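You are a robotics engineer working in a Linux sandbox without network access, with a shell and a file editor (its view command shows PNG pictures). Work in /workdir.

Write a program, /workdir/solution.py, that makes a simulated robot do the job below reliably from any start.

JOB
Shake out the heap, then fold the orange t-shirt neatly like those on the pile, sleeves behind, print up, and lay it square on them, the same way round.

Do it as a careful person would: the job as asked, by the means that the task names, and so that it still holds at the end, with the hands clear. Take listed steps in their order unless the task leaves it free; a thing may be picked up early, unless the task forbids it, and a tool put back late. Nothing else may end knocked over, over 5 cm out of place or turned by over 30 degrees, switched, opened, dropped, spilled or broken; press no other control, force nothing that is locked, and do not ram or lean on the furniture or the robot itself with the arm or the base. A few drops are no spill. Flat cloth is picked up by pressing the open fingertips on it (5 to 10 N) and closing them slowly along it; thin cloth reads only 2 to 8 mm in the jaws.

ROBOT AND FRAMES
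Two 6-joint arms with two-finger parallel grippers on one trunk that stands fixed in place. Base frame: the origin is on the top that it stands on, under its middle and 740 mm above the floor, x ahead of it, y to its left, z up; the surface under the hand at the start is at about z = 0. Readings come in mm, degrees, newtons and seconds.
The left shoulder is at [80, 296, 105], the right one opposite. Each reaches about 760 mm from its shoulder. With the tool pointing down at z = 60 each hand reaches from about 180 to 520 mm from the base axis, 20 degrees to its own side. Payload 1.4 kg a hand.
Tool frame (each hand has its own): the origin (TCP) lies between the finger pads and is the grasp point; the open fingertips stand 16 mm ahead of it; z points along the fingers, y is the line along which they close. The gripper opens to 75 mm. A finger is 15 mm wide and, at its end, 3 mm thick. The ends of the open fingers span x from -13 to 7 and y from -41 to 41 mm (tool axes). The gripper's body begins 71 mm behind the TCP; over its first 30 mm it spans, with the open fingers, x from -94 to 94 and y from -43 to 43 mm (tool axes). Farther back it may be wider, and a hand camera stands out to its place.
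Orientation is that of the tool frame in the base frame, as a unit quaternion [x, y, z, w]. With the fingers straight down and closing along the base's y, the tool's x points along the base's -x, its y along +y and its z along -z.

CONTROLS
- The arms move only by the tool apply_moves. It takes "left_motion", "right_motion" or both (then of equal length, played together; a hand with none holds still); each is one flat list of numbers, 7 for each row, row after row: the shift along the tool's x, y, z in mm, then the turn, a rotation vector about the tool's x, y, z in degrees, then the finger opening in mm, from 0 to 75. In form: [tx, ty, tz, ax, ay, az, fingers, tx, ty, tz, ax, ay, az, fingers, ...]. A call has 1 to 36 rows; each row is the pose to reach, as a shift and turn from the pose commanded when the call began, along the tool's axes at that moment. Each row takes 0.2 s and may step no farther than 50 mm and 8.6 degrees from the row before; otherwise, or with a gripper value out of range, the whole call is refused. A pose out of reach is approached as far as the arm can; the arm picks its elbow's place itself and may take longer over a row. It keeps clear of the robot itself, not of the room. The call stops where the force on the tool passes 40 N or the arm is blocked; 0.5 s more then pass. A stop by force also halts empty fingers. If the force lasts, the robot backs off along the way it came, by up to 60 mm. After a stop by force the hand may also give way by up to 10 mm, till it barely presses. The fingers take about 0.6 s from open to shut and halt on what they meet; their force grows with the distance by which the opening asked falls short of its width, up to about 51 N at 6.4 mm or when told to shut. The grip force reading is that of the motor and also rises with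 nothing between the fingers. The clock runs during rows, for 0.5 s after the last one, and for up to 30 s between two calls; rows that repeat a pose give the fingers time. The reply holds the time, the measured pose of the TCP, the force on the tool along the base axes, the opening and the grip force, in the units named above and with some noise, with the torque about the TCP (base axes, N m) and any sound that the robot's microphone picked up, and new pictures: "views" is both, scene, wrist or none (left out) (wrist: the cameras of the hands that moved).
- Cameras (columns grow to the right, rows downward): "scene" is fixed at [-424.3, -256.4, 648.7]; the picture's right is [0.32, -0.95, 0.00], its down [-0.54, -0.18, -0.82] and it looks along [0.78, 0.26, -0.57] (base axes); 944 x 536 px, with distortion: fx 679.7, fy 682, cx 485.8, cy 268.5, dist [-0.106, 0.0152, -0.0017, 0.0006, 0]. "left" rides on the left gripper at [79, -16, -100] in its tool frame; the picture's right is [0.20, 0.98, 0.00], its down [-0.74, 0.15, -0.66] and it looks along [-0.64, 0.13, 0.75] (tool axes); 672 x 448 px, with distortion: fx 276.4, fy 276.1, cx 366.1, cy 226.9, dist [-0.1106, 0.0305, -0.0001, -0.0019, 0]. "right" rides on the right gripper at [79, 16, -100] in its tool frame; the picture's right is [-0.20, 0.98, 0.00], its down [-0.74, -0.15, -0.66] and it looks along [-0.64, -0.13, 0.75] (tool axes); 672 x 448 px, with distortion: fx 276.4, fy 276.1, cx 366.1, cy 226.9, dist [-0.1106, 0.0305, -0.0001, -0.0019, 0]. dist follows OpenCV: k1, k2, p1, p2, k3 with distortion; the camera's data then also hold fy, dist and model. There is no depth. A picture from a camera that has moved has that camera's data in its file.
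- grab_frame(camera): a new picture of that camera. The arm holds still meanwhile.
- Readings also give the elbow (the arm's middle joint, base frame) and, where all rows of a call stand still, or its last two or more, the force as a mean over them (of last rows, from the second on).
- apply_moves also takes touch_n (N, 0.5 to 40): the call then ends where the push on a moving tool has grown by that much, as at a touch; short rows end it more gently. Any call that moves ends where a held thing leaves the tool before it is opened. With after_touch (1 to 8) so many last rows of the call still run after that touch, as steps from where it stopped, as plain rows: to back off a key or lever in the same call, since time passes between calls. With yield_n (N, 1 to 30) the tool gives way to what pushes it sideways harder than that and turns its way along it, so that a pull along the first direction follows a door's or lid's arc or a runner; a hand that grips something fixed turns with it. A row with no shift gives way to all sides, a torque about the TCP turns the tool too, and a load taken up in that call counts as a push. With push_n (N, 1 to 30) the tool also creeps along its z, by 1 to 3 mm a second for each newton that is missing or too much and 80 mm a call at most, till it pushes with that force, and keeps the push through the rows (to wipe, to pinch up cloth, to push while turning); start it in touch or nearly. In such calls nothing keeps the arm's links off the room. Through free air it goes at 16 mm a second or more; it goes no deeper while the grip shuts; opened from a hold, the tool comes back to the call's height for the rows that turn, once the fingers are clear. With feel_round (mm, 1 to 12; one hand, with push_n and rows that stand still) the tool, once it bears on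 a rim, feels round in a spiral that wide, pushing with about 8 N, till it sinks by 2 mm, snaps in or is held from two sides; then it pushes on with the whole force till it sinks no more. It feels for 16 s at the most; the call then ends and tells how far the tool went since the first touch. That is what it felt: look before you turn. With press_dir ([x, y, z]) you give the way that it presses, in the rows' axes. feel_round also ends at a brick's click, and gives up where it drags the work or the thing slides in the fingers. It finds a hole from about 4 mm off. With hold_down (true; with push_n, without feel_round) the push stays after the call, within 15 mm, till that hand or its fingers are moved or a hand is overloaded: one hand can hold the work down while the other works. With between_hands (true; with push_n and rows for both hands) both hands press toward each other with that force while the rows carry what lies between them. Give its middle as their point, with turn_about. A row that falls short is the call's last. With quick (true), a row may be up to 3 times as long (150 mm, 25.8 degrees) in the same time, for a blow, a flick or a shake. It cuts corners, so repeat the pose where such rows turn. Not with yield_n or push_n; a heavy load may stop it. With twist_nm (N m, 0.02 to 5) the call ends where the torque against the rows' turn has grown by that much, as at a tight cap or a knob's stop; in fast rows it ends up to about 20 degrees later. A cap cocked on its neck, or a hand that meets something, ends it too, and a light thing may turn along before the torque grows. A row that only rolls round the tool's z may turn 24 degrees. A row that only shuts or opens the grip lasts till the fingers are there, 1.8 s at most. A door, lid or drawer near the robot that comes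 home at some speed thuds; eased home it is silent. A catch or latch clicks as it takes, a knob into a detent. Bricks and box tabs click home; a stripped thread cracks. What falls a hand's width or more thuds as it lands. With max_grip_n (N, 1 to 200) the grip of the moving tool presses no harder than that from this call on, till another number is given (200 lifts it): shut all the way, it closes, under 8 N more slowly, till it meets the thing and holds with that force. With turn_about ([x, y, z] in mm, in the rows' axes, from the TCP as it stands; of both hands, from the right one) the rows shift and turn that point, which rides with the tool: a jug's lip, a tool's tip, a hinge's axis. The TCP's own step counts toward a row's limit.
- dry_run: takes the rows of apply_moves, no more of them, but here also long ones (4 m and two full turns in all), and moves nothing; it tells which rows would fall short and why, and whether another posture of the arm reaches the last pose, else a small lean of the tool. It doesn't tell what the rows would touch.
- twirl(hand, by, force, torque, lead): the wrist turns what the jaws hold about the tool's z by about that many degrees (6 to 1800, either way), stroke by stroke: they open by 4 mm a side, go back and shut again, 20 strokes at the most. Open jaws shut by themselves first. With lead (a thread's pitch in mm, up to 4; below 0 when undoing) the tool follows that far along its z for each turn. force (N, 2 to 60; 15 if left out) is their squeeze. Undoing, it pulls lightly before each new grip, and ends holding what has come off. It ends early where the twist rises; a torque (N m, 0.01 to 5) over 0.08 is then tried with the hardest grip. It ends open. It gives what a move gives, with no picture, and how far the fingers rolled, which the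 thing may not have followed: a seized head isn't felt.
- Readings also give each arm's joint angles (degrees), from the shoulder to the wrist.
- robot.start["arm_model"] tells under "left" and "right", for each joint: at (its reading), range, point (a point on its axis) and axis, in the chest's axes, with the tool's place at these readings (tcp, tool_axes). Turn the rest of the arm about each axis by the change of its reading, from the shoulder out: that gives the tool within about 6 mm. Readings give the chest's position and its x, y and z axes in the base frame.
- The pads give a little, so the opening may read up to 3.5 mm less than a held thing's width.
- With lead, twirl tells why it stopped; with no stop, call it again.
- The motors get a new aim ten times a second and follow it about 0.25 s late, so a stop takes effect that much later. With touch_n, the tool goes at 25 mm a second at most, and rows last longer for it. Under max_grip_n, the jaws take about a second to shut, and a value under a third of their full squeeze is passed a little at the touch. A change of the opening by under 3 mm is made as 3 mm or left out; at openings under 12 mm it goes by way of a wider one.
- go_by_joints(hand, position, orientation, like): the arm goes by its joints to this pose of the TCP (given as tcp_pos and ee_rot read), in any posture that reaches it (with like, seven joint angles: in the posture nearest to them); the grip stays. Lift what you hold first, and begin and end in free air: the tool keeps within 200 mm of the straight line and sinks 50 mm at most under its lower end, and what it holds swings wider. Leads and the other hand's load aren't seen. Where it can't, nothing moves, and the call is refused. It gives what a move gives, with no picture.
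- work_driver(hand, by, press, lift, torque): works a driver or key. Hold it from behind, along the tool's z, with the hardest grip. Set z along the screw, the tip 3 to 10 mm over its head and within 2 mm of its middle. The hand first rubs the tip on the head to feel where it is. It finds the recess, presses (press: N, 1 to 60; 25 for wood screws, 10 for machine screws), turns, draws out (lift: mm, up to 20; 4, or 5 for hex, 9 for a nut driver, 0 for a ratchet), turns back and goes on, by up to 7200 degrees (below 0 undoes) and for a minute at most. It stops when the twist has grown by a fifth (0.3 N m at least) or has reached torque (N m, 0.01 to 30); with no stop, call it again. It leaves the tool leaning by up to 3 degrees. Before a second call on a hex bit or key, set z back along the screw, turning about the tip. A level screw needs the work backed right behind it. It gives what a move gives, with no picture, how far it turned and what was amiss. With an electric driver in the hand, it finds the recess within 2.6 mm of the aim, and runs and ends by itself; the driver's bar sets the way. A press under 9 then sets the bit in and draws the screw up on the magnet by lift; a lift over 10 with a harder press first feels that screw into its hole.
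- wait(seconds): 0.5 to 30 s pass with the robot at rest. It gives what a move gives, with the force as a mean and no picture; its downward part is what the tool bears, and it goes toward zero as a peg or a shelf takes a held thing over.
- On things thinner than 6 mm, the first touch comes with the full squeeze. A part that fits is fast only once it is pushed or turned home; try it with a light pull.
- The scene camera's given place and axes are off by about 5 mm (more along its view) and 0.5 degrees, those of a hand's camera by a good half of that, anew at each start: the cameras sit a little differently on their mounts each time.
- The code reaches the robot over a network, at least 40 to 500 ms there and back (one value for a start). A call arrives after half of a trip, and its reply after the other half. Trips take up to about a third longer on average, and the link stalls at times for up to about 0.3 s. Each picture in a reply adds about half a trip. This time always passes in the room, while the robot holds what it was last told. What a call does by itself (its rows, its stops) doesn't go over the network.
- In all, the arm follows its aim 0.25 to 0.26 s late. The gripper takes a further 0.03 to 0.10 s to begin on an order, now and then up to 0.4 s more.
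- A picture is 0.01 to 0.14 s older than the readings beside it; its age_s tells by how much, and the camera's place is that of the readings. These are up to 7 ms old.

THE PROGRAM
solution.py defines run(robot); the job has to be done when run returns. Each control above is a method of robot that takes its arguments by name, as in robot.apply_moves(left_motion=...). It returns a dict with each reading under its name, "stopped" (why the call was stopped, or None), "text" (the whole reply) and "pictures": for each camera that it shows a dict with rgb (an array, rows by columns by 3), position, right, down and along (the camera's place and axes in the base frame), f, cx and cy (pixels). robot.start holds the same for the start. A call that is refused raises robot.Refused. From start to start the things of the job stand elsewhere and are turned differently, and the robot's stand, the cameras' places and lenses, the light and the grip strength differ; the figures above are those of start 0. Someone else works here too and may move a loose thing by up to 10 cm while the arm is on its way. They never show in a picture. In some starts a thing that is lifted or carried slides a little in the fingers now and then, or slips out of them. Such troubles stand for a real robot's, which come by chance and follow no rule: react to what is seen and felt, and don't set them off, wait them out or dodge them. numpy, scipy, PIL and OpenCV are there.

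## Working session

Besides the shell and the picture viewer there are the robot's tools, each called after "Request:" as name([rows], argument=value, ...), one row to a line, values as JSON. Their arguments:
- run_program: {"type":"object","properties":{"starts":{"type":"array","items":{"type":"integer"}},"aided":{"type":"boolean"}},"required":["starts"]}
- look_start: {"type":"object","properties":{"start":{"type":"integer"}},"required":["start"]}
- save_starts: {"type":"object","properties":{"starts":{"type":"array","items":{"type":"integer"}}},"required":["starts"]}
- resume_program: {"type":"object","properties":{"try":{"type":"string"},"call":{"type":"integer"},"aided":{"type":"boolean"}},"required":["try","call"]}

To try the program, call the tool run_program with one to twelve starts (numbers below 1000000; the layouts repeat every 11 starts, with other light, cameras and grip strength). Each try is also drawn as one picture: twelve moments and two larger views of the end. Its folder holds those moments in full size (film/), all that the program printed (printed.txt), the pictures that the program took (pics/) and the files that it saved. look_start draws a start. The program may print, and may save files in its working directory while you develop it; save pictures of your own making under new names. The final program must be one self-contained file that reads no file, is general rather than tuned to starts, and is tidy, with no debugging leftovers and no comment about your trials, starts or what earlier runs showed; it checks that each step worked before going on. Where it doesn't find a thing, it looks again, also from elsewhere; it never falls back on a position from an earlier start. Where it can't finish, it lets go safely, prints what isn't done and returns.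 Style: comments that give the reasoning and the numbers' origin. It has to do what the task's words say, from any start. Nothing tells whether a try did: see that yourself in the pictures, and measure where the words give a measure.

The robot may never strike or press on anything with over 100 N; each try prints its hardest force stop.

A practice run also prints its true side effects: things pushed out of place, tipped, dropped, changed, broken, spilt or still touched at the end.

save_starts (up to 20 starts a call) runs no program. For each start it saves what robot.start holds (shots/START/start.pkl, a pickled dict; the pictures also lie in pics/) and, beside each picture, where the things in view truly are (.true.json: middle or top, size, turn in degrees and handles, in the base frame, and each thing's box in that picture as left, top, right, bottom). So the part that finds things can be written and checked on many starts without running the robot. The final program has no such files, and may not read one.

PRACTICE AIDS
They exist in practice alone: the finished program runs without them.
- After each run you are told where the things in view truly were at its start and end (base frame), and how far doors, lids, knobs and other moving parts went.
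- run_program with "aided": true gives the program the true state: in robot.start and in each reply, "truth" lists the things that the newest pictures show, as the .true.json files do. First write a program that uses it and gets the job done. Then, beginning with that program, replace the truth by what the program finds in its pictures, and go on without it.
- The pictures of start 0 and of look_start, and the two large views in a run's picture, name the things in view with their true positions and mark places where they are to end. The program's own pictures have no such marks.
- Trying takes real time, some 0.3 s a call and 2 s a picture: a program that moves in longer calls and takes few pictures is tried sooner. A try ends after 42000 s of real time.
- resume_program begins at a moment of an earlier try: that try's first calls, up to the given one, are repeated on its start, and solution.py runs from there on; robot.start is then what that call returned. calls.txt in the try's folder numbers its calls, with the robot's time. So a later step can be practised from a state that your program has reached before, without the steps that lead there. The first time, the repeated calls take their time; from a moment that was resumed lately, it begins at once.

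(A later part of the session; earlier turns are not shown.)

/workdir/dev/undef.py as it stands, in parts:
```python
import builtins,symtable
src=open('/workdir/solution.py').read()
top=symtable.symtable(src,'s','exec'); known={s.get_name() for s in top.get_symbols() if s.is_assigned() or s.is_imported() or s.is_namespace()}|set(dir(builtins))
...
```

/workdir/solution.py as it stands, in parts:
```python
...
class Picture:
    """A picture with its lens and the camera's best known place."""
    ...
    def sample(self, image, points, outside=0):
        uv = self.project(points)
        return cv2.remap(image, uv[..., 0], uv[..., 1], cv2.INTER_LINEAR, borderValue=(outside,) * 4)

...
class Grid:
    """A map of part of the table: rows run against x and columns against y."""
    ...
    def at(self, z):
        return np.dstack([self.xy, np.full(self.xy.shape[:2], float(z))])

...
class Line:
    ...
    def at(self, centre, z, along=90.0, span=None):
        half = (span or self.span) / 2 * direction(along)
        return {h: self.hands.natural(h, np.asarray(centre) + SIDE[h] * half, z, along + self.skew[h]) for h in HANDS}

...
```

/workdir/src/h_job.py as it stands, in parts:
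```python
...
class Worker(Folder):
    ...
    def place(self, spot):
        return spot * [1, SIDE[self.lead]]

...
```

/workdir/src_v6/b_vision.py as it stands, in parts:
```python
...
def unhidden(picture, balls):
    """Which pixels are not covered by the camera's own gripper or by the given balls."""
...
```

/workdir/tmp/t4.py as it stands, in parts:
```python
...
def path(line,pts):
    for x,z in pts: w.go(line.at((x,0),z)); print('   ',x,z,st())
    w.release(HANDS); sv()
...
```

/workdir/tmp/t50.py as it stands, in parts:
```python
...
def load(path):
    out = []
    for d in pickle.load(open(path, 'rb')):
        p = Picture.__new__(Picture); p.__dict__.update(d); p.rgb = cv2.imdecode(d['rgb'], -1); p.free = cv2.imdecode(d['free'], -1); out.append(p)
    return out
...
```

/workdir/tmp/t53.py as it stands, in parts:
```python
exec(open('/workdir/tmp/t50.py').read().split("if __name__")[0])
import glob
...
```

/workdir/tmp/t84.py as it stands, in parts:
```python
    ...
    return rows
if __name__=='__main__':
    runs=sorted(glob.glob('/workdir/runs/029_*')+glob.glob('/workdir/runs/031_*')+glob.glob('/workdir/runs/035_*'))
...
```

Request:
run_program(starts=[90,91,92,93,94,95,96,97,98,99,100], aided=false)

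```text
start 90: the program ran to its end; ended at 763 s after 310 calls; force stops 0; side effects: none; picture: runs/039_start90/film.png
truly, at the start (base frame, mm): small orange t-shirt middle [171.0, -87.0, 22.0], its own corners (two of the hem, then the upper outer ends) [[167.0, 1.0, 2.0], [95.0, -57.0, 10.0], [78.0, -138.0, 15.0], [275.0, -70.0, 1.0]], the middle of its top edge [109.0, -178.0, 7.0], 24% lying open; folded blue t-shirt middle [134.0, -521.0, 30.0], turned -76.0 degrees; folded grey t-shirt middle [141.0, -522.0, 10.0], turned -79.0 degrees
truly, at the end (base frame, mm): small orange t-shirt middle [135.0, -494.0, 57.0], its own corners (two of the hem, then the upper outer ends) [[198.0, -449.0, 45.0], [199.0, -516.0, 44.0], [140.0, -461.0, 68.0], [155.0, -481.0, 51.0]], the middle of its top edge [241.0, -483.0, 42.0], 29% lying open; folded blue t-shirt middle [145.0, -505.0, 30.0], turned -81.0 degrees; folded grey t-shirt middle [146.0, -506.0, 10.0], turned -82.0 degrees
Starting afresh: the shirt does not lie smooth on its front

start 91: the program ran to its end; ended at 1259 s after 518 calls; force stops 0; side effects: rag tee is still touched; picture: runs/039_start91/film.png
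truly, at the start (base frame, mm): small orange t-shirt middle [189.0, -86.0, 22.0], its own corners (two of the hem, then the upper outer ends) [[277.0, -90.0, 2.0], [225.0, -14.0, 10.0], [145.0, 11.0, 15.0], [197.0, -192.0, 1.0]], the middle of its top edge [103.0, -18.0, 7.0], 24% lying open; folded blue t-shirt middle [114.0, -507.0, 30.0], turned -99.0 degrees; folded grey t-shirt middle [117.0, -515.0, 10.0], turned -102.0 degrees
truly, at the end (base frame, mm): small orange t-shirt middle [104.0, -497.0, 56.0], its own corners (two of the hem, then the upper outer ends) [[176.0, -491.0, 47.0], [152.0, -566.0, 44.0], [131.0, -465.0, 64.0], [104.0, -468.0, 51.0]], the middle of its top edge [206.0, -514.0, 42.0], 29% lying open; folded blue t-shirt middle [112.0, -507.0, 30.0], turned -102.0 degrees; folded grey t-shirt middle [110.0, -512.0, 10.0], turned -103.0 degrees
Starting afresh: the shirt does not lie smooth on its front

start 92: the program ran to its end; ended at 879 s after 339 calls; force stops 0; side effects: none; picture: runs/039_start92/film.png
truly, at the start (base frame, mm): small orange t-shirt middle [168.0, -92.0, 22.0], its own corners (two of the hem, then the upper outer ends) [[125.0, -14.0, 2.0], [87.0, -98.0, 10.0], [107.0, -179.0, 15.0], [254.0, -30.0, 1.0]], the middle of its top edge [153.0, -201.0, 7.0], 24% lying open; folded blue t-shirt middle [214.0, -496.0, 30.0], turned -69.0 degrees; folded grey t-shirt middle [221.0, -496.0, 10.0], turned -72.0 degrees
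truly, at the end (base frame, mm): small orange t-shirt middle [208.0, -486.0, 57.0], its own corners (two of the hem, then the upper outer ends) [[271.0, -458.0, 46.0], [283.0, -510.0, 43.0], [218.0, -444.0, 69.0], [174.0, -458.0, 56.0]], the middle of its top edge [312.0, -457.0, 41.0], 28% lying open; folded blue t-shirt middle [216.0, -496.0, 30.0], turned -80.0 degrees; folded grey t-shirt middle [216.0, -492.0, 10.0], turned -79.0 degrees

start 93: the program ran to its end; ended at 682 s after 252 calls; force stops 0; side effects: none; picture: runs/039_start93/film.png
truly, at the start (base frame, mm): small orange t-shirt middle [169.0, -89.0, 22.0], its own corners (two of the hem, then the upper outer ends) [[147.0, -4.0, 2.0], [89.0, -75.0, 10.0], [89.0, -159.0, 15.0], [268.0, -50.0, 1.0]], the middle of its top edge [128.0, -191.0, 7.0], 24% lying open; folded blue t-shirt middle [220.0, -482.0, 30.0], turned -88.0 degrees; folded grey t-shirt middle [227.0, -488.0, 10.0], turned -90.0 degrees
truly, at the end (base frame, mm): small orange t-shirt middle [226.0, -478.0, 54.0], its own corners (two of the hem, then the upper outer ends) [[301.0, -448.0, 50.0], [289.0, -523.0, 47.0], [250.0, -427.0, 56.0], [239.0, -465.0, 50.0]], the middle of its top edge [323.0, -472.0, 43.0], 28% lying open; folded blue t-shirt middle [225.0, -482.0, 30.0], turned -90.0 degrees; folded grey t-shirt middle [225.0, -485.0, 10.0], turned -91.0 degrees

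start 94: the program ran to its end; ended at 631 s after 235 calls; force stops 0; side effects: none; picture: runs/039_start94/film.png
truly, at the start (base frame, mm): small orange t-shirt middle [172.0, -86.0, 22.0], its own corners (two of the hem, then the upper outer ends) [[186.0, 2.0, 2.0], [104.0, -41.0, 10.0], [71.0, -118.0, 15.0], [278.0, -89.0, 1.0]], the middle of its top edge [95.0, -163.0, 7.0], 24% lying open; folded blue t-shirt middle [151.0, -509.0, 30.0], turned -91.0 degrees; folded grey t-shirt middle [157.0, -516.0, 10.0], turned -93.0 degrees
truly, at the end (base frame, mm): small orange t-shirt middle [147.0, -510.0, 55.0], its own corners (two of the hem, then the upper outer ends) [[224.0, -496.0, 52.0], [226.0, -546.0, 49.0], [161.0, -462.0, 62.0], [148.0, -500.0, 49.0]], the middle of its top edge [245.0, -518.0, 51.0], 26% lying open; folded blue t-shirt middle [157.0, -515.0, 30.0], turned -97.0 degrees; folded grey t-shirt middle [157.0, -519.0, 10.0], turned -99.0 degrees

start 95: the program ran to its end; ended at 661 s after 229 calls; force stops 0; side effects: none; picture: runs/039_start95/film.png
truly, at the start (base frame, mm): small orange t-shirt middle [169.0, -89.0, 22.0], its own corners (two of the hem, then the upper outer ends) [[148.0, -3.0, 2.0], [89.0, -74.0, 10.0], [88.0, -158.0, 15.0], [268.0, -51.0, 1.0]], the middle of its top edge [127.0, -190.0, 7.0], 24% lying open; folded blue t-shirt middle [131.0, -514.0, 30.0], turned -84.0 degrees; folded grey t-shirt middle [138.0, -518.0, 10.0], turned -87.0 degrees
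truly, at the end (base frame, mm): small orange t-shirt middle [132.0, -510.0, 55.0], its own corners (two of the hem, then the upper outer ends) [[212.0, -479.0, 50.0], [187.0, -533.0, 47.0], [168.0, -469.0, 56.0], [126.0, -498.0, 45.0]], the middle of its top edge [226.0, -501.0, 44.0], 28% lying open; folded blue t-shirt middle [130.0, -507.0, 30.0], turned -93.0 degrees; folded grey t-shirt middle [130.0, -513.0, 10.0], turned -94.0 degrees

start 96: the program ran to its end; ended at 871 s after 331 calls; force stops 0; side effects: none; picture: runs/039_start96/film.png
truly, at the start (base frame, mm): small orange t-shirt middle [168.0, -93.0, 22.0], its own corners (two of the hem, then the upper outer ends) [[121.0, -17.0, 2.0], [88.0, -103.0, 10.0], [112.0, -183.0, 15.0], [251.0, -26.0, 1.0]], the middle of its top edge [159.0, -202.0, 7.0], 24% lying open; folded blue t-shirt middle [184.0, -505.0, 30.0], turned -87.0 degrees; folded grey t-shirt middle [191.0, -511.0, 10.0], turned -89.0 degrees
truly, at the end (base frame, mm): small orange t-shirt middle [178.0, -502.0, 54.0], its own corners (two of the hem, then the upper outer ends) [[262.0, -499.0, 46.0], [235.0, -546.0, 46.0], [214.0, -458.0, 64.0], [190.0, -428.0, 53.0]], the middle of its top edge [276.0, -510.0, 43.0], 28% lying open; folded blue t-shirt middle [181.0, -505.0, 30.0], turned -100.0 degrees; folded grey t-shirt middle [180.0, -509.0, 10.0], turned -101.0 degrees

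start 97: the program ran to its end; ended at 1103 s after 429 calls; force stops 0; side effects: none; picture: runs/039_start97/film.png
truly, at the start (base frame, mm): small orange t-shirt middle [186.0, -106.0, 22.0], its own corners (two of the hem, then the upper outer ends) [[156.0, -189.0, 2.0], [244.0, -162.0, 10.0], [291.0, -94.0, 15.0], [82.0, -82.0, 1.0]], the middle of its top edge [277.0, -45.0, 7.0], 24% lying open; folded blue t-shirt middle [219.0, -471.0, 30.0], turned -95.0 degrees; folded grey t-shirt middle [223.0, -478.0, 10.0], turned -98.0 degrees
truly, at the end (base frame, mm): small orange t-shirt middle [213.0, -476.0, 55.0], its own corners (two of the hem, then the upper outer ends) [[303.0, -489.0, 57.0], [289.0, -551.0, 42.0], [223.0, -421.0, 66.0], [216.0, -482.0, 47.0]], the middle of its top edge [303.0, -455.0, 57.0], 26% lying open; folded blue t-shirt middle [219.0, -476.0, 30.0], turned -94.0 degrees; folded grey t-shirt middle [221.0, -480.0, 10.0], turned -96.0 degrees
Starting afresh: the collar has flopped back

start 98: the program ran to its end; ended at 1412 s after 490 calls; force stops 0; side effects: rag tee is still touched; picture: runs/039_start98/film.png
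truly, at the start (base frame, mm): small orange t-shirt middle [179.0, -107.0, 22.0], its own corners (two of the hem, then the upper outer ends) [[109.0, -161.0, 2.0], [197.0, -186.0, 10.0], [274.0, -154.0, 15.0], [105.0, -32.0, 1.0]], the middle of its top edge [288.0, -105.0, 7.0], 24% lying open; folded blue t-shirt middle [80.0, -512.0, 30.0], turned -76.0 degrees; folded grey t-shirt middle [87.0, -513.0, 10.0], turned -78.0 degrees
truly, at the end (base frame, mm): small orange t-shirt middle [78.0, -491.0, 57.0], its own corners (two of the hem, then the upper outer ends) [[164.0, -457.0, 48.0], [161.0, -525.0, 50.0], [86.0, -447.0, 63.0], [44.0, -466.0, 58.0]], the middle of its top edge [161.0, -456.0, 63.0], 26% lying open; folded blue t-shirt middle [80.0, -500.0, 30.0], turned -80.0 degrees; folded grey t-shirt middle [80.0, -496.0, 10.0], turned -79.0 degrees

start 99: the program ran to its end; ended at 801 s after 315 calls; force stops 0; side effects: none; picture: runs/039_start99/film.png
truly, at the start (base frame, mm): small orange t-shirt middle [188.0, -86.0, 22.0], its own corners (two of the hem, then the upper outer ends) [[276.0, -80.0, 2.0], [216.0, -10.0, 10.0], [134.0, 6.0, 15.0], [207.0, -190.0, 1.0]], the middle of its top edge [96.0, -26.0, 7.0], 23% lying open; folded blue t-shirt middle [179.0, -508.0, 30.0], turned -112.0 degrees; folded grey t-shirt middle [178.0, -517.0, 10.0], turned -115.0 degrees
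truly, at the end (base frame, mm): small orange t-shirt middle [162.0, -494.0, 55.0], its own corners (two of the hem, then the upper outer ends) [[242.0, -511.0, 51.0], [202.0, -571.0, 48.0], [188.0, -448.0, 61.0], [158.0, -496.0, 56.0]], the middle of its top edge [254.0, -514.0, 46.0], 25% lying open; folded blue t-shirt middle [169.0, -495.0, 30.0], turned -111.0 degrees; folded grey t-shirt middle [167.0, -502.0, 10.0], turned -113.0 degrees

start 100: the program ran to its end; ended at 2299 s after 798 calls; force stops 0; side effects: rag tee is still touched; picture: runs/039_start100/film.png
truly, at the start (base frame, mm): small orange t-shirt middle [191.0, 209.0, 22.0], its own corners (two of the hem, then the upper outer ends) [[268.0, 165.0, 2.0], [258.0, 256.0, 10.0], [198.0, 315.0, 15.0], [150.0, 111.0, 1.0]], the middle of its top edge [148.0, 309.0, 7.0], 24% lying open; folded blue t-shirt middle [228.0, -123.0, 30.0], turned -92.0 degrees; folded grey t-shirt middle [233.0, -130.0, 10.0], turned -94.0 degrees
truly, at the end (base frame, mm): small orange t-shirt middle [240.0, -238.0, 16.0], its own corners (two of the hem, then the upper outer ends) [[267.0, -218.0, 3.0], [145.0, -162.0, 4.0], [77.0, -174.0, 11.0], [406.0, -257.0, 5.0]], the middle of its top edge [232.0, -338.0, 2.0], 36% lying open; folded blue t-shirt middle [240.0, -118.0, 30.0], turned -90.0 degrees; folded grey t-shirt middle [247.0, -117.0, 10.0], turned -90.0 degrees; drum leaflet middle [324.0, -720.0, 213.0], turned -90.0 degrees
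Not done: the shirt could not be laid flat
```

```bash
cd /workdir; ls runs/039_start91 runs/039_start91/film; cat runs/039_start*/printed.txt | head -30; for k in 90 91 92 93 94 95 96 97 98 99 100; do echo $k $(tail -1 runs/039_start$k/calls.txt) $(ls runs/039_start$k/pics | grep png | tail -3); done; cmp solution.py tmp/solution_v6.py
```

```text
runs/039_start91:
calls.txt
film
film.png
pics
printed.txt
solution.py

runs/039_start91/film:
00_0s.png
01_37s.png
02_81s.png
03_123s.png
04_188s.png
05_269s.png
06_439s.png
07_619s.png
08_808s.png
09_951s.png
10_1120s.png
11_1259s.png
Not done: the shirt could not be laid flat
Starting afresh: the shirt does not lie smooth on its front
Starting afresh: the shirt does not lie smooth on its front
Starting afresh: the collar has flopped back
90 310 762.7 s apply_moves 349_right.png 352_right.png 355_right.png
91 518 1259.4 s apply_moves 564_right.png 568_right.png 573_right.png
92 338 878.8 s apply_moves 381_right.png 385_right.png 388_right.png
93 252 682.2 s apply_moves 290_right.png 293_right.png 297_right.png
94 235 631.2 s apply_moves 270_right.png 274_right.png 277_right.png
95 229 661.3 s apply_moves 263_right.png 267_right.png 270_right.png
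96 331 871.3 s apply_moves 372_right.png 376_right.png 379_right.png
97 429 1102.5 s apply_moves 473_right.png 476_right.png 479_right.png
98 490 1412.2 s apply_moves 539_right.png 543_right.png 547_right.png
99 315 801.2 s apply_moves 354_right.png 357_right.png 361_right.png
100 798 2298.6 s apply_moves 852_left.png 859_right.png 862_right.png
```

View /workdir/runs/039_start98/film.png

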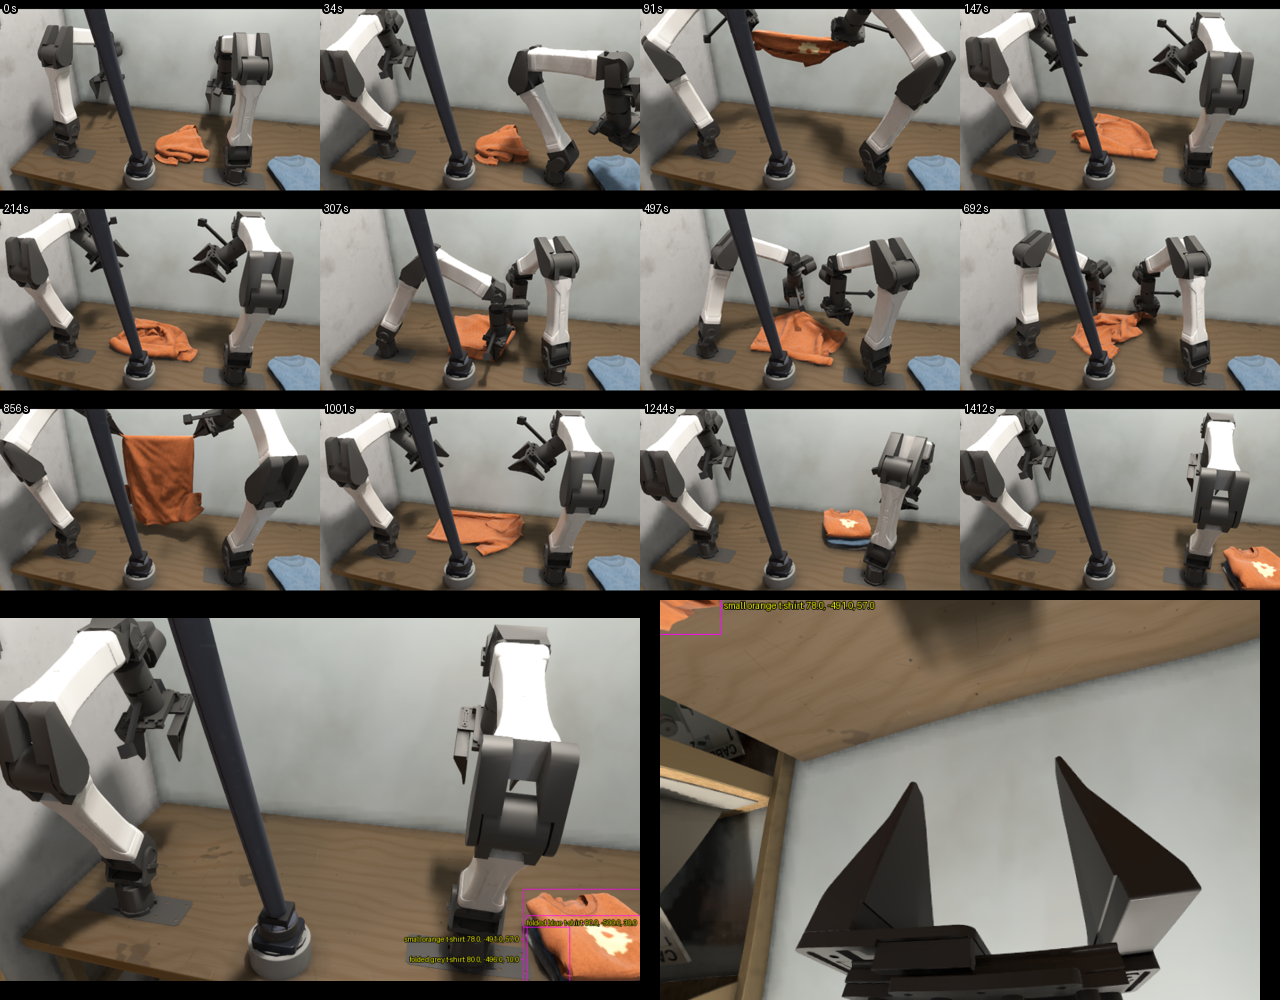

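View /workdir/runs/039_start91/film.png

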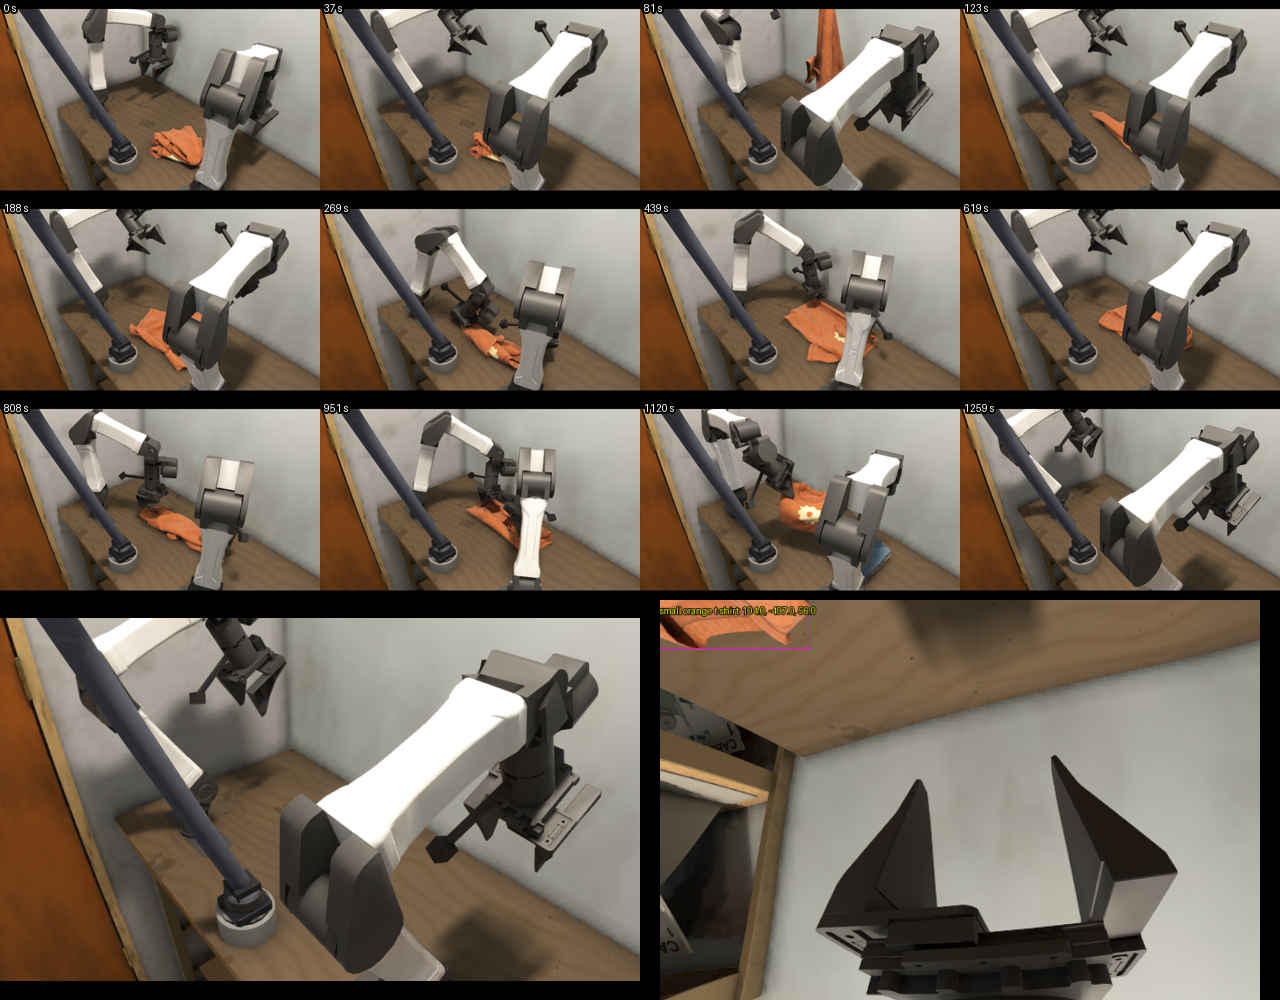

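```bash
cd /workdir; cat > tmp/t111.py <<'E'
import sys,glob,json,cv2,numpy as np
sys.path.insert(0,'/workdir/tmp')
import runpy
ns=runpy.run_path('/workdir/solution.py'); globals().update({k:v for k,v in ns.items() if k[0]!='_'})
def pic(f):
    d=json.load(open(f[:-3]+'json')); d['rgb']=cv2.imread(f)[...,::-1].copy(); return Picture(d)
C={90:(145,-505),91:(112,-507),92:(216,-496),93:(225,-482),94:(157,-515),95:(130,-507),96:(181,-505),97:(219,-476),98:(80,-500),99:(169,-495)}
if __name__=='__main__':
    tiles=[]
    for k,c in C.items():
        fs=sorted(glob.glob('/workdir/runs/039_start%d/pics/*right.png'%k))
        for f in fs[-2:]:
            p=pic(f); g=Grid((c[0]-160,c[0]+160),(c[1]-160,c[1]+200),0.9)
            im=np.ascontiguousarray(p.sample(p.rgb,g.at(55))[...,::-1]); cv2.putText(im,'%d %s'%(k,f[-13:-4]),(3,16),0,.55,(0,255,255),1); tiles.append(im)
    cv2.imwrite('/workdir/tmp/m.jpg',np.vstack([np.hstack(tiles[i:i+5]) for i in range(0,20,5)]))
E
python3 tmp/t111.py
```

```text
(no output)
```

View /workdir/tmp/m.jpg

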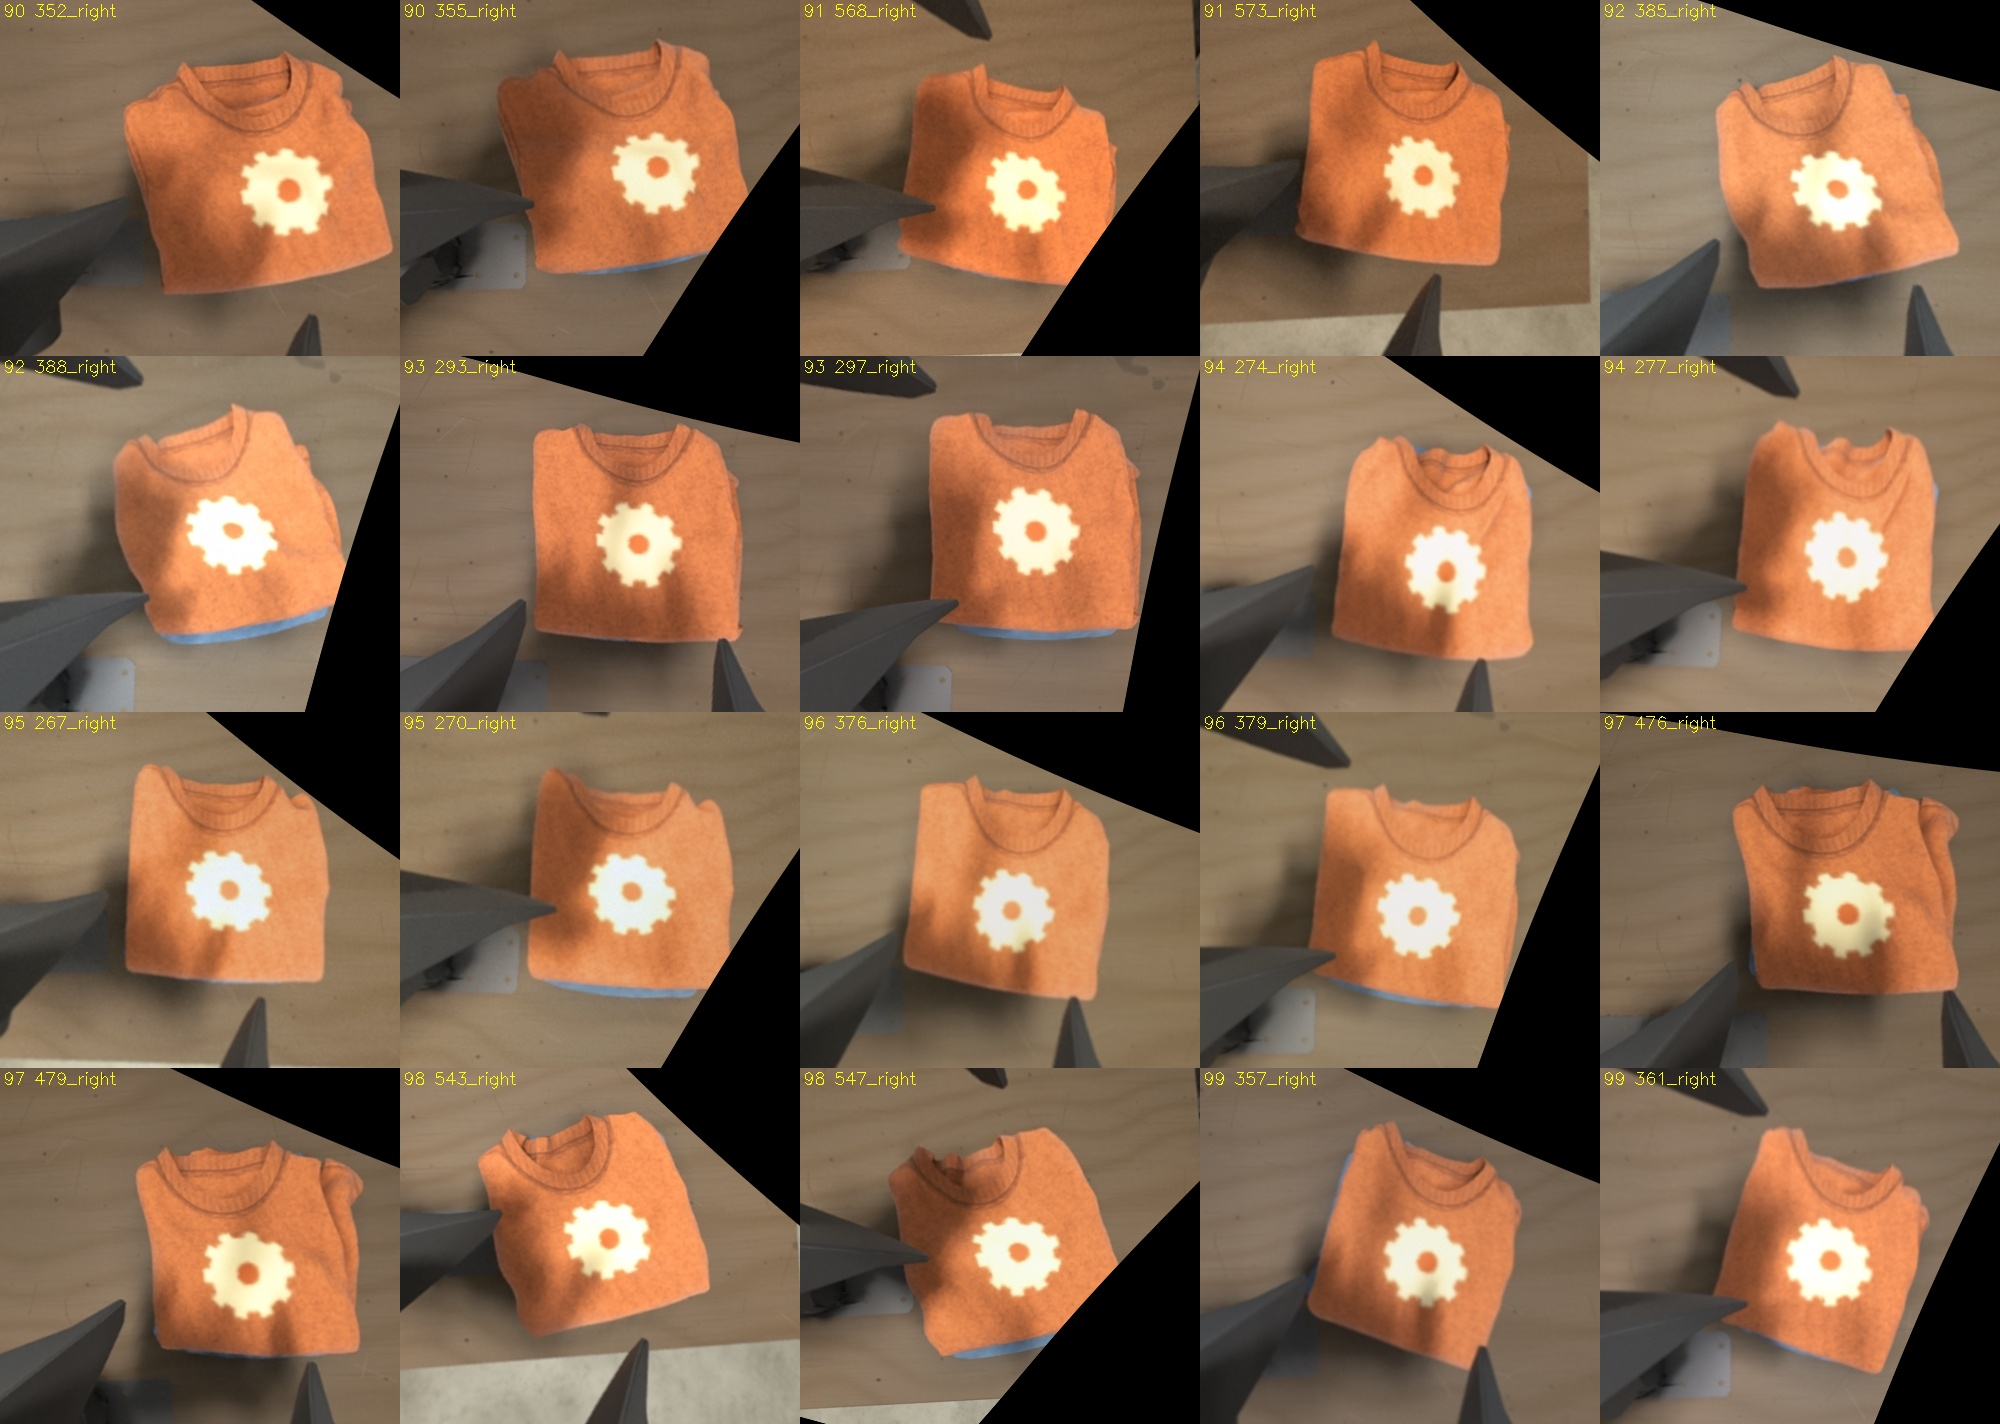

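```bash
cd /workdir; cat > tmp/t112.py <<'E'
from t111 import *
import os
d='/workdir/runs/039_start%s/pics/'%sys.argv[1]; fs=sorted(glob.glob(d+'*_left.png')); tiles=[]
g=Grid((0,470),(-380,380),2.7)
for f in fs:
    n=int(f[-12:-9]); r=d+'%03d_right.png'%(n+1)
    if not os.path.exists(r) or n<14: continue
    ps=[pic(f),pic(r)]; acc=0; ws=1e-9
    for p,h in zip(ps,('left','right')):
        p.hand=h; free=unhidden(p,[]); w=(p.sample(free,g.at(3))>0)*(p.place[2]/np.linalg.norm(g.at(3)-p.place,axis=-1))**14
        acc=acc+w[...,None]*p.sample(p.rgb,g.at(3)); ws=ws+w
    im=np.ascontiguousarray((acc/ws[...,None]).astype(np.uint8)[...,::-1]); cv2.putText(im,str(n),(3,16),0,.55,(0,255,255),2); tiles.append(im)
print(len(tiles))
while len(tiles)%7: tiles.append(tiles[0]*0)
cv2.imwrite('/workdir/tmp/m.jpg',np.vstack([np.hstack(tiles[i:i+7]) for i in range(0,len(tiles),7)]))
E
cd tmp; python3 t112.py 100; awk '{printf "%s:%s%s ", $1,$2,substr($4,1,1)} END{print ""}' ../runs/039_start100/calls.txt | cut -c1-3500
```

```text
55
1:1.0g 2:2.3g 3:6.2a 4:6.6g 5:7.5g 6:12.8a 7:13.3g 8:14.0g 9:17.4a 10:17.8g 11:18.5g 12:19.2g 13:27.0a 14:28.6w 15:29.0g 16:30.9a 17:32.4w 18:32.8g 19:37.0a 20:38.5w 21:38.9g 22:39.6g 23:43.9a 24:45.4w 25:45.8g 26:50.2a 27:51.8w 28:52.2g 29:52.9g 30:57.2a 31:58.6w 32:59.1g 33:66.0a 34:67.9a 35:70.6a 36:76.7a 37:81.0a 38:83.0a 39:86.8a 40:88.3w 41:88.7g 42:90.5a 43:92.0w 44:92.5g 45:112.3a 46:114.7a 47:119.5a 48:121.7a 49:125.6a 50:127.1w 51:127.5g 52:129.4a 53:130.9w 54:131.3g 55:151.8a 56:154.2a 57:162.4a 58:164.7a 59:173.0a 60:174.4w 61:174.9g 62:176.6a 63:178.1w 64:178.6g 65:182.9a 66:184.3w 67:184.9g 68:185.6g 69:190.0a 70:191.5w 71:191.9g 72:193.6a 73:195.1w 74:195.5g 75:202.2a 76:204.7a 77:207.3a 78:213.8a 79:216.6a 80:221.5a 81:223.5a 82:228.5a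 83:230.0w 84:230.4g 85:231.2g 86:235.3a 87:236.8w 88:237.2g 89:242.2a 90:244.2a 91:246.8a 92:251.4a 93:253.6a 94:258.5a 95:260.4a 96:264.9a 97:266.5w 98:267.0g 99:267.6g 100:274.7a 101:277.2a 102:279.7a 103:285.2a 104:288.0a 105:292.8a 106:294.8a 107:299.7a 108:301.1w 109:301.6g 110:302.3g 111:308.1a 112:310.1a 113:312.7a 114:317.3a 115:319.5a 116:324.4a 117:326.5a 118:330.9a 119:332.4w 120:332.9g 121:333.6g 122:339.9a 123:341.9a 124:344.5a 125:349.8a 126:352.6a 127:357.5a 128:359.5a 129:364.4a 130:365.9w 131:366.3g 132:367.1g 133:374.3a 134:376.3a 135:378.9a 136:384.5a 137:386.7a 138:391.5a 139:393.5a 140:397.9a 141:399.4w 142:399.9g 143:400.6g 144:407.3a 145:409.8a 146:412.4a 147:417.3a 148:420.8a 149:425.6a 150:427.6a 151:432.5a 152:433.9w 153:434.4g 154:435.1g 155:442.2a 156:444.5a 157:447.2a 158:450.5a 159:453.6a 160:455.0a 161:460.7a 162:462.8a 163:468.6a 164:470.1w 165:470.6g 166:471.3g 167:476.8a 168:478.6a 169:480.6a 170:483.2a 171:486.9a 172:489.9a 173:491.1a 174:497.0a 175:499.1a 176:502.7a 177:504.1w 178:504.6g 179:505.3g 180:506.8g 181:508.0g 182:515.5a 183:516.9a 184:519.5a 185:522.2a 186:526.6a 187:529.4a 188:531.1a 189:532.3a 190:534.2a 191:543.8a 192:549.2a 193:551.3a 194:558.4a 195:559.9w 196:560.3g 197:561.0g 198:562.6g 199:563.8g 200:571.1a 201:573.7a 202:576.3a 203:582.7a 204:585.4a 205:590.3a 206:592.3a 207:597.2a 208:598.7w 209:599.1g 210:599.9g 211:605.5a 212:607.5a 213:610.1a 214:614.2a 215:616.4a 216:621.2a 217:623.3a 218:627.8a 219:629.3w 220:629.7g 221:630.5g 222:637.4a 223:639.3a 224:642.0a 225:645.2a 226:648.5a 227:649.8a 228:655.4a 229:657.4a 230:663.3a 231:664.8w 232:665.3g 233:666.0g 234:667.5g 235:668.6g 236:675.9a 237:677.3a 238:679.3a 239:682.5a 240:686.4a 241:689.2a 242:690.4a 243:696.5a 244:698.6a 245:704.6a 246:706.1w 247:706.5g 248:707.2g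 249:708.7g 250:709.9g 251:716.7a 252:718.3a 253:720.1a 254:722.9a 255:725.2a 256:730.7a 257:732.2w 258:732.7g 259:733.4g 260:740.4a 261:741.8a 262:743.7a 263:746.3a 264:749.9a 265:752.8a 266:754.0a 267:759.9a 268:762.0a 269:768.8a 270:770.2w 271:770.7g 272:771.5g 273:772.9g 274:774.1g 275:778.6a 276:780.0a 277:781.9a 278:784.6a 279:789.0a 280:791.0a 281:792.2a 282:798.0a 283:800.1a 284:804.0a 285:805.5w 286:806.0g 287:806.8g 288:808.3g 289:809.5g 290:816.3a 291:817.7a 292:820.3a 293:823.0a 294:827.6a 295:832.2a 296:833.5a 297:840.3a 298:842.5a 299:849.6a 300:851.1w 301:851.5g 302:852.2g 303:853.7g 304:854.9g 305:861.7a 306:863.5a 307:866.2a 308:869.4a 309:873.8a 310:875.1a 311:881.1a 312:883.1a 313:890.0a 314:891.5w 315:891.9g 316:892.6g 317:894.2g 318:895.4g 319:901.1a 320:903.1a 321:905.7a 322:909.8a 323:912.6a 324:917.5a 325:919.5a 326:924.4a 327:925.9w 328:926.3g 329:927.0g 330:934.7a 331:936.7a 332:939.3a 333:9
```

View /workdir/tmp/m.jpg

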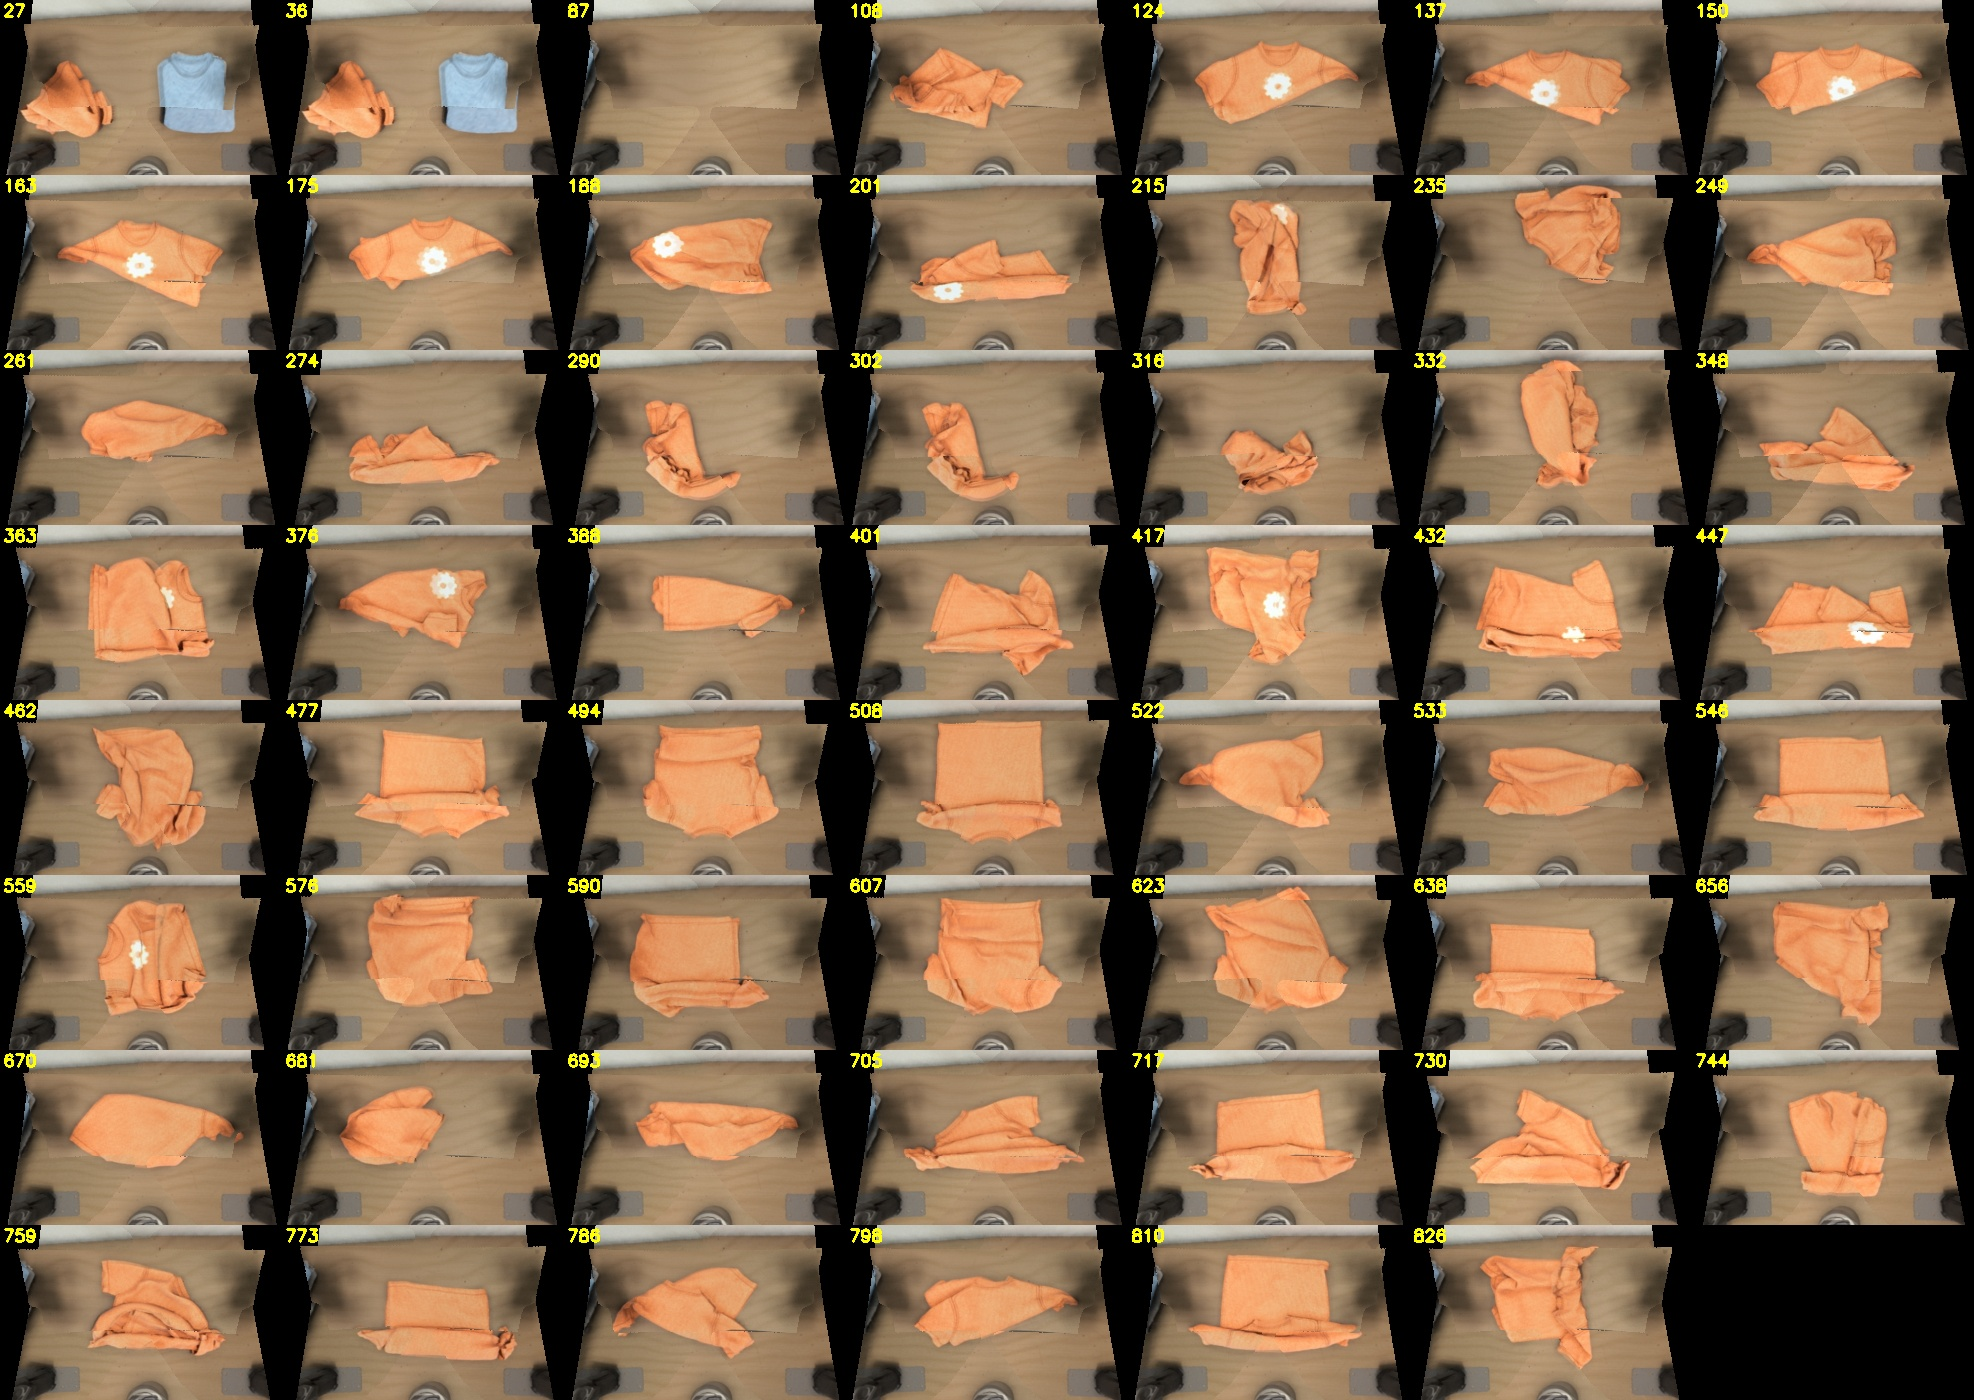

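Request:
save_starts(starts=[90,91,92,93,94,95,96,97,98,99,100])

```text
shots/90: start.pkl, pics/000_scene.true.json, pics/000_right.true.json, pics/000_left.true.json
shots/91: start.pkl, pics/000_scene.true.json, pics/000_right.true.json, pics/000_left.true.json
shots/92: start.pkl, pics/000_scene.true.json, pics/000_right.true.json, pics/000_left.true.json
shots/93: start.pkl, pics/000_scene.true.json, pics/000_right.true.json, pics/000_left.true.json
shots/94: start.pkl, pics/000_scene.true.json, pics/000_right.true.json, pics/000_left.true.json
shots/95: start.pkl, pics/000_scene.true.json, pics/000_right.true.json, pics/000_left.true.json
shots/96: start.pkl, pics/000_scene.true.json, pics/000_right.true.json, pics/000_left.true.json
shots/97: start.pkl, pics/000_scene.true.json, pics/000_right.true.json, pics/000_left.true.json
shots/98: start.pkl, pics/000_scene.true.json, pics/000_right.true.json, pics/000_left.true.json
shots/99: start.pkl, pics/000_scene.true.json, pics/000_right.true.json, pics/000_left.true.json
shots/100: start.pkl, pics/000_scene.true.json, pics/000_right.true.json, pics/000_left.true.json
```

```bash
cd /workdir; cat tmp/lv.py tmp/fake.py; ls runs/039_start100/pics | grep png | head -30 | tr '\n' ' '
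```

```text
import os,time,sys,glob,re,ast; ns={}
exec(open('/workdir/solution.py').read(),ns); globals().update(ns)
def loadv(path):
    out=[]
    for d in pickle.load(open(path,'rb')):
        p=Picture.__new__(Picture); p.__dict__.update(d); p.rgb=cv2.imdecode(d['rgb'],1); p.free=cv2.imdecode(d['free'],0); out.append(p)
    return out
def room_of(run):
    r=Room(); m=re.search(r'calib (\S+) (\S+) (\S+)',open(run+'/log.txt').read())
    r.far,r.left,r.right=map(float,m.groups()) if m else (444,460,-740); return r
def truths(run):
    out={}; t=None
    for l in open(run+'/log.txt'):
        if '   truth' in l:
            try: t=ast.literal_eval(l[l.index('{'):])
            except Exception: pass
        m=re.match(r'\s+view (\d+) (\S+)',l)
        if m: out[int(m.group(1))]=(m.group(2),t)
    return out
# a kinematic stand-in for the robot, to catch programming errors and to look at planned paths
import pickle,numpy as np
from scipy.spatial.transform import Rotation as Rot
class Fake:
    class Refused(Exception): pass
    def __init__(s,ns,st=0):
        s.ns=ns; s.start=pickle.load(open(f'/workdir/shots/{st}/start.pkl','rb')); s.r=dict(s.start); s.r.pop('truth',None)
        s.arms={h:ns['Arm'](h,s.start,ns['Room']()) for h in ns['HANDS']}; s.q={h:a.zero.copy() for h,a in s.arms.items()}
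        s.cmd={h:a.commanded for h,a in s.arms.items()}; s.t=0; s.worst=(1e9,)
    def ik(s,h,p,R):
        a=s.arms[h]; q=s.q[h].copy(); probe=np.vstack([np.zeros(6),.02*np.eye(6)])
        for _ in range(30):
            t,A,_=a.read_pose(q+probe); m=np.hstack([t-p,3*s.ns['turn_between'](R,A)])
            if np.abs(m[0]).max()<.05: break
            J=(m[1:]-m[0])/.02; d=np.linalg.solve(J@J.T+.01*np.eye(6),-J@m[0]); q=np.clip(q+d*min(1,15/np.abs(d).max()),a.limits[:,0]-2,a.limits[:,1]+2)
        if np.abs(m[0]).max()>3: print('  IK miss',h,m[0].round(1),q.round())
        s.q[h]=q
    def reply(s):
        for h,a in s.arms.items():
            t,A,_=a.read_pose(s.q[h]); s.r[h+'_tcp_pos']=list(t[0]); s.r[h+'_ee_rot']=list(Rot.from_matrix(A[0]).as_quat()); s.r[h+'_joint angles']=list(np.insert(s.q[h],2,0))
        s.r['stopped']=None; s.r['text']=''; s.r['time']=s.t; return dict(s.r)
    def go_by_joints(s,**k): return s.reply()
    def grab_frame(s,camera): return s.reply()
    def wait(s,seconds): return s.reply()
    def apply_moves(s,**k):
        T={h:np.reshape(k[h+'_motion'],(-1,7)) for h in s.arms if h+'_motion' in k}; n=len(next(iter(T.values()))); base=dict(s.cmd); lim=3 if k.get('quick') else 1
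        for i in range(n):
            for h,t in T.items():
                p=base[h][0]+base[h][1]@t[i,:3]; R=base[h][1]@s.ns['turn'](t[i,3:6])
                if np.linalg.norm(p-s.cmd[h][0])>50*lim or np.linalg.norm(s.ns['turn_between'](s.cmd[h][1],R))>8.6*lim or not 0<=t[i,6]<=75: raise s.Refused('row %d %s'%(i,t[i]))
                s.cmd[h]=(p,R); s.ik(h,p,R); s.r[h+'_opening']=max(t[i,6],3)
            for h in T:
                a=s.arms[h]; a.room=s.room if hasattr(s,'room') else a.room; o=s.arms[s.ns['OTHER'][h]].balls(s.q[s.ns['OTHER'][h]])[None,:,:3]
                c=a.crowding(s.q[h][None],a.true_pose(s.q[h])[2],a.read_pose(s.q[h])[2],o)[0]
                if c.max()>6: print('  crowd',h,'row',i,'of',n,round(c.max()),'idx',c.argmax(),a.tip(s.q[h]).round())
        s.t+=.2*n+.5; return s.reply()
000_left.png 000_right.png 000_scene.png 005_left.png 006_right.png 009_left.png 010_right.png 012_left.png 013_right.png 015_scene.png 019_right.png 023_right.png 027_left.png 028_right.png 032_left.png 036_left.png 037_right.png 041_left.png 054_right.png 057_right.png 067_left.png 070_left.png 080_left.png 083_left.png 087_left.png 088_right.png 091_left.png 095_left.png 108_left.png 109_right.png 
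```

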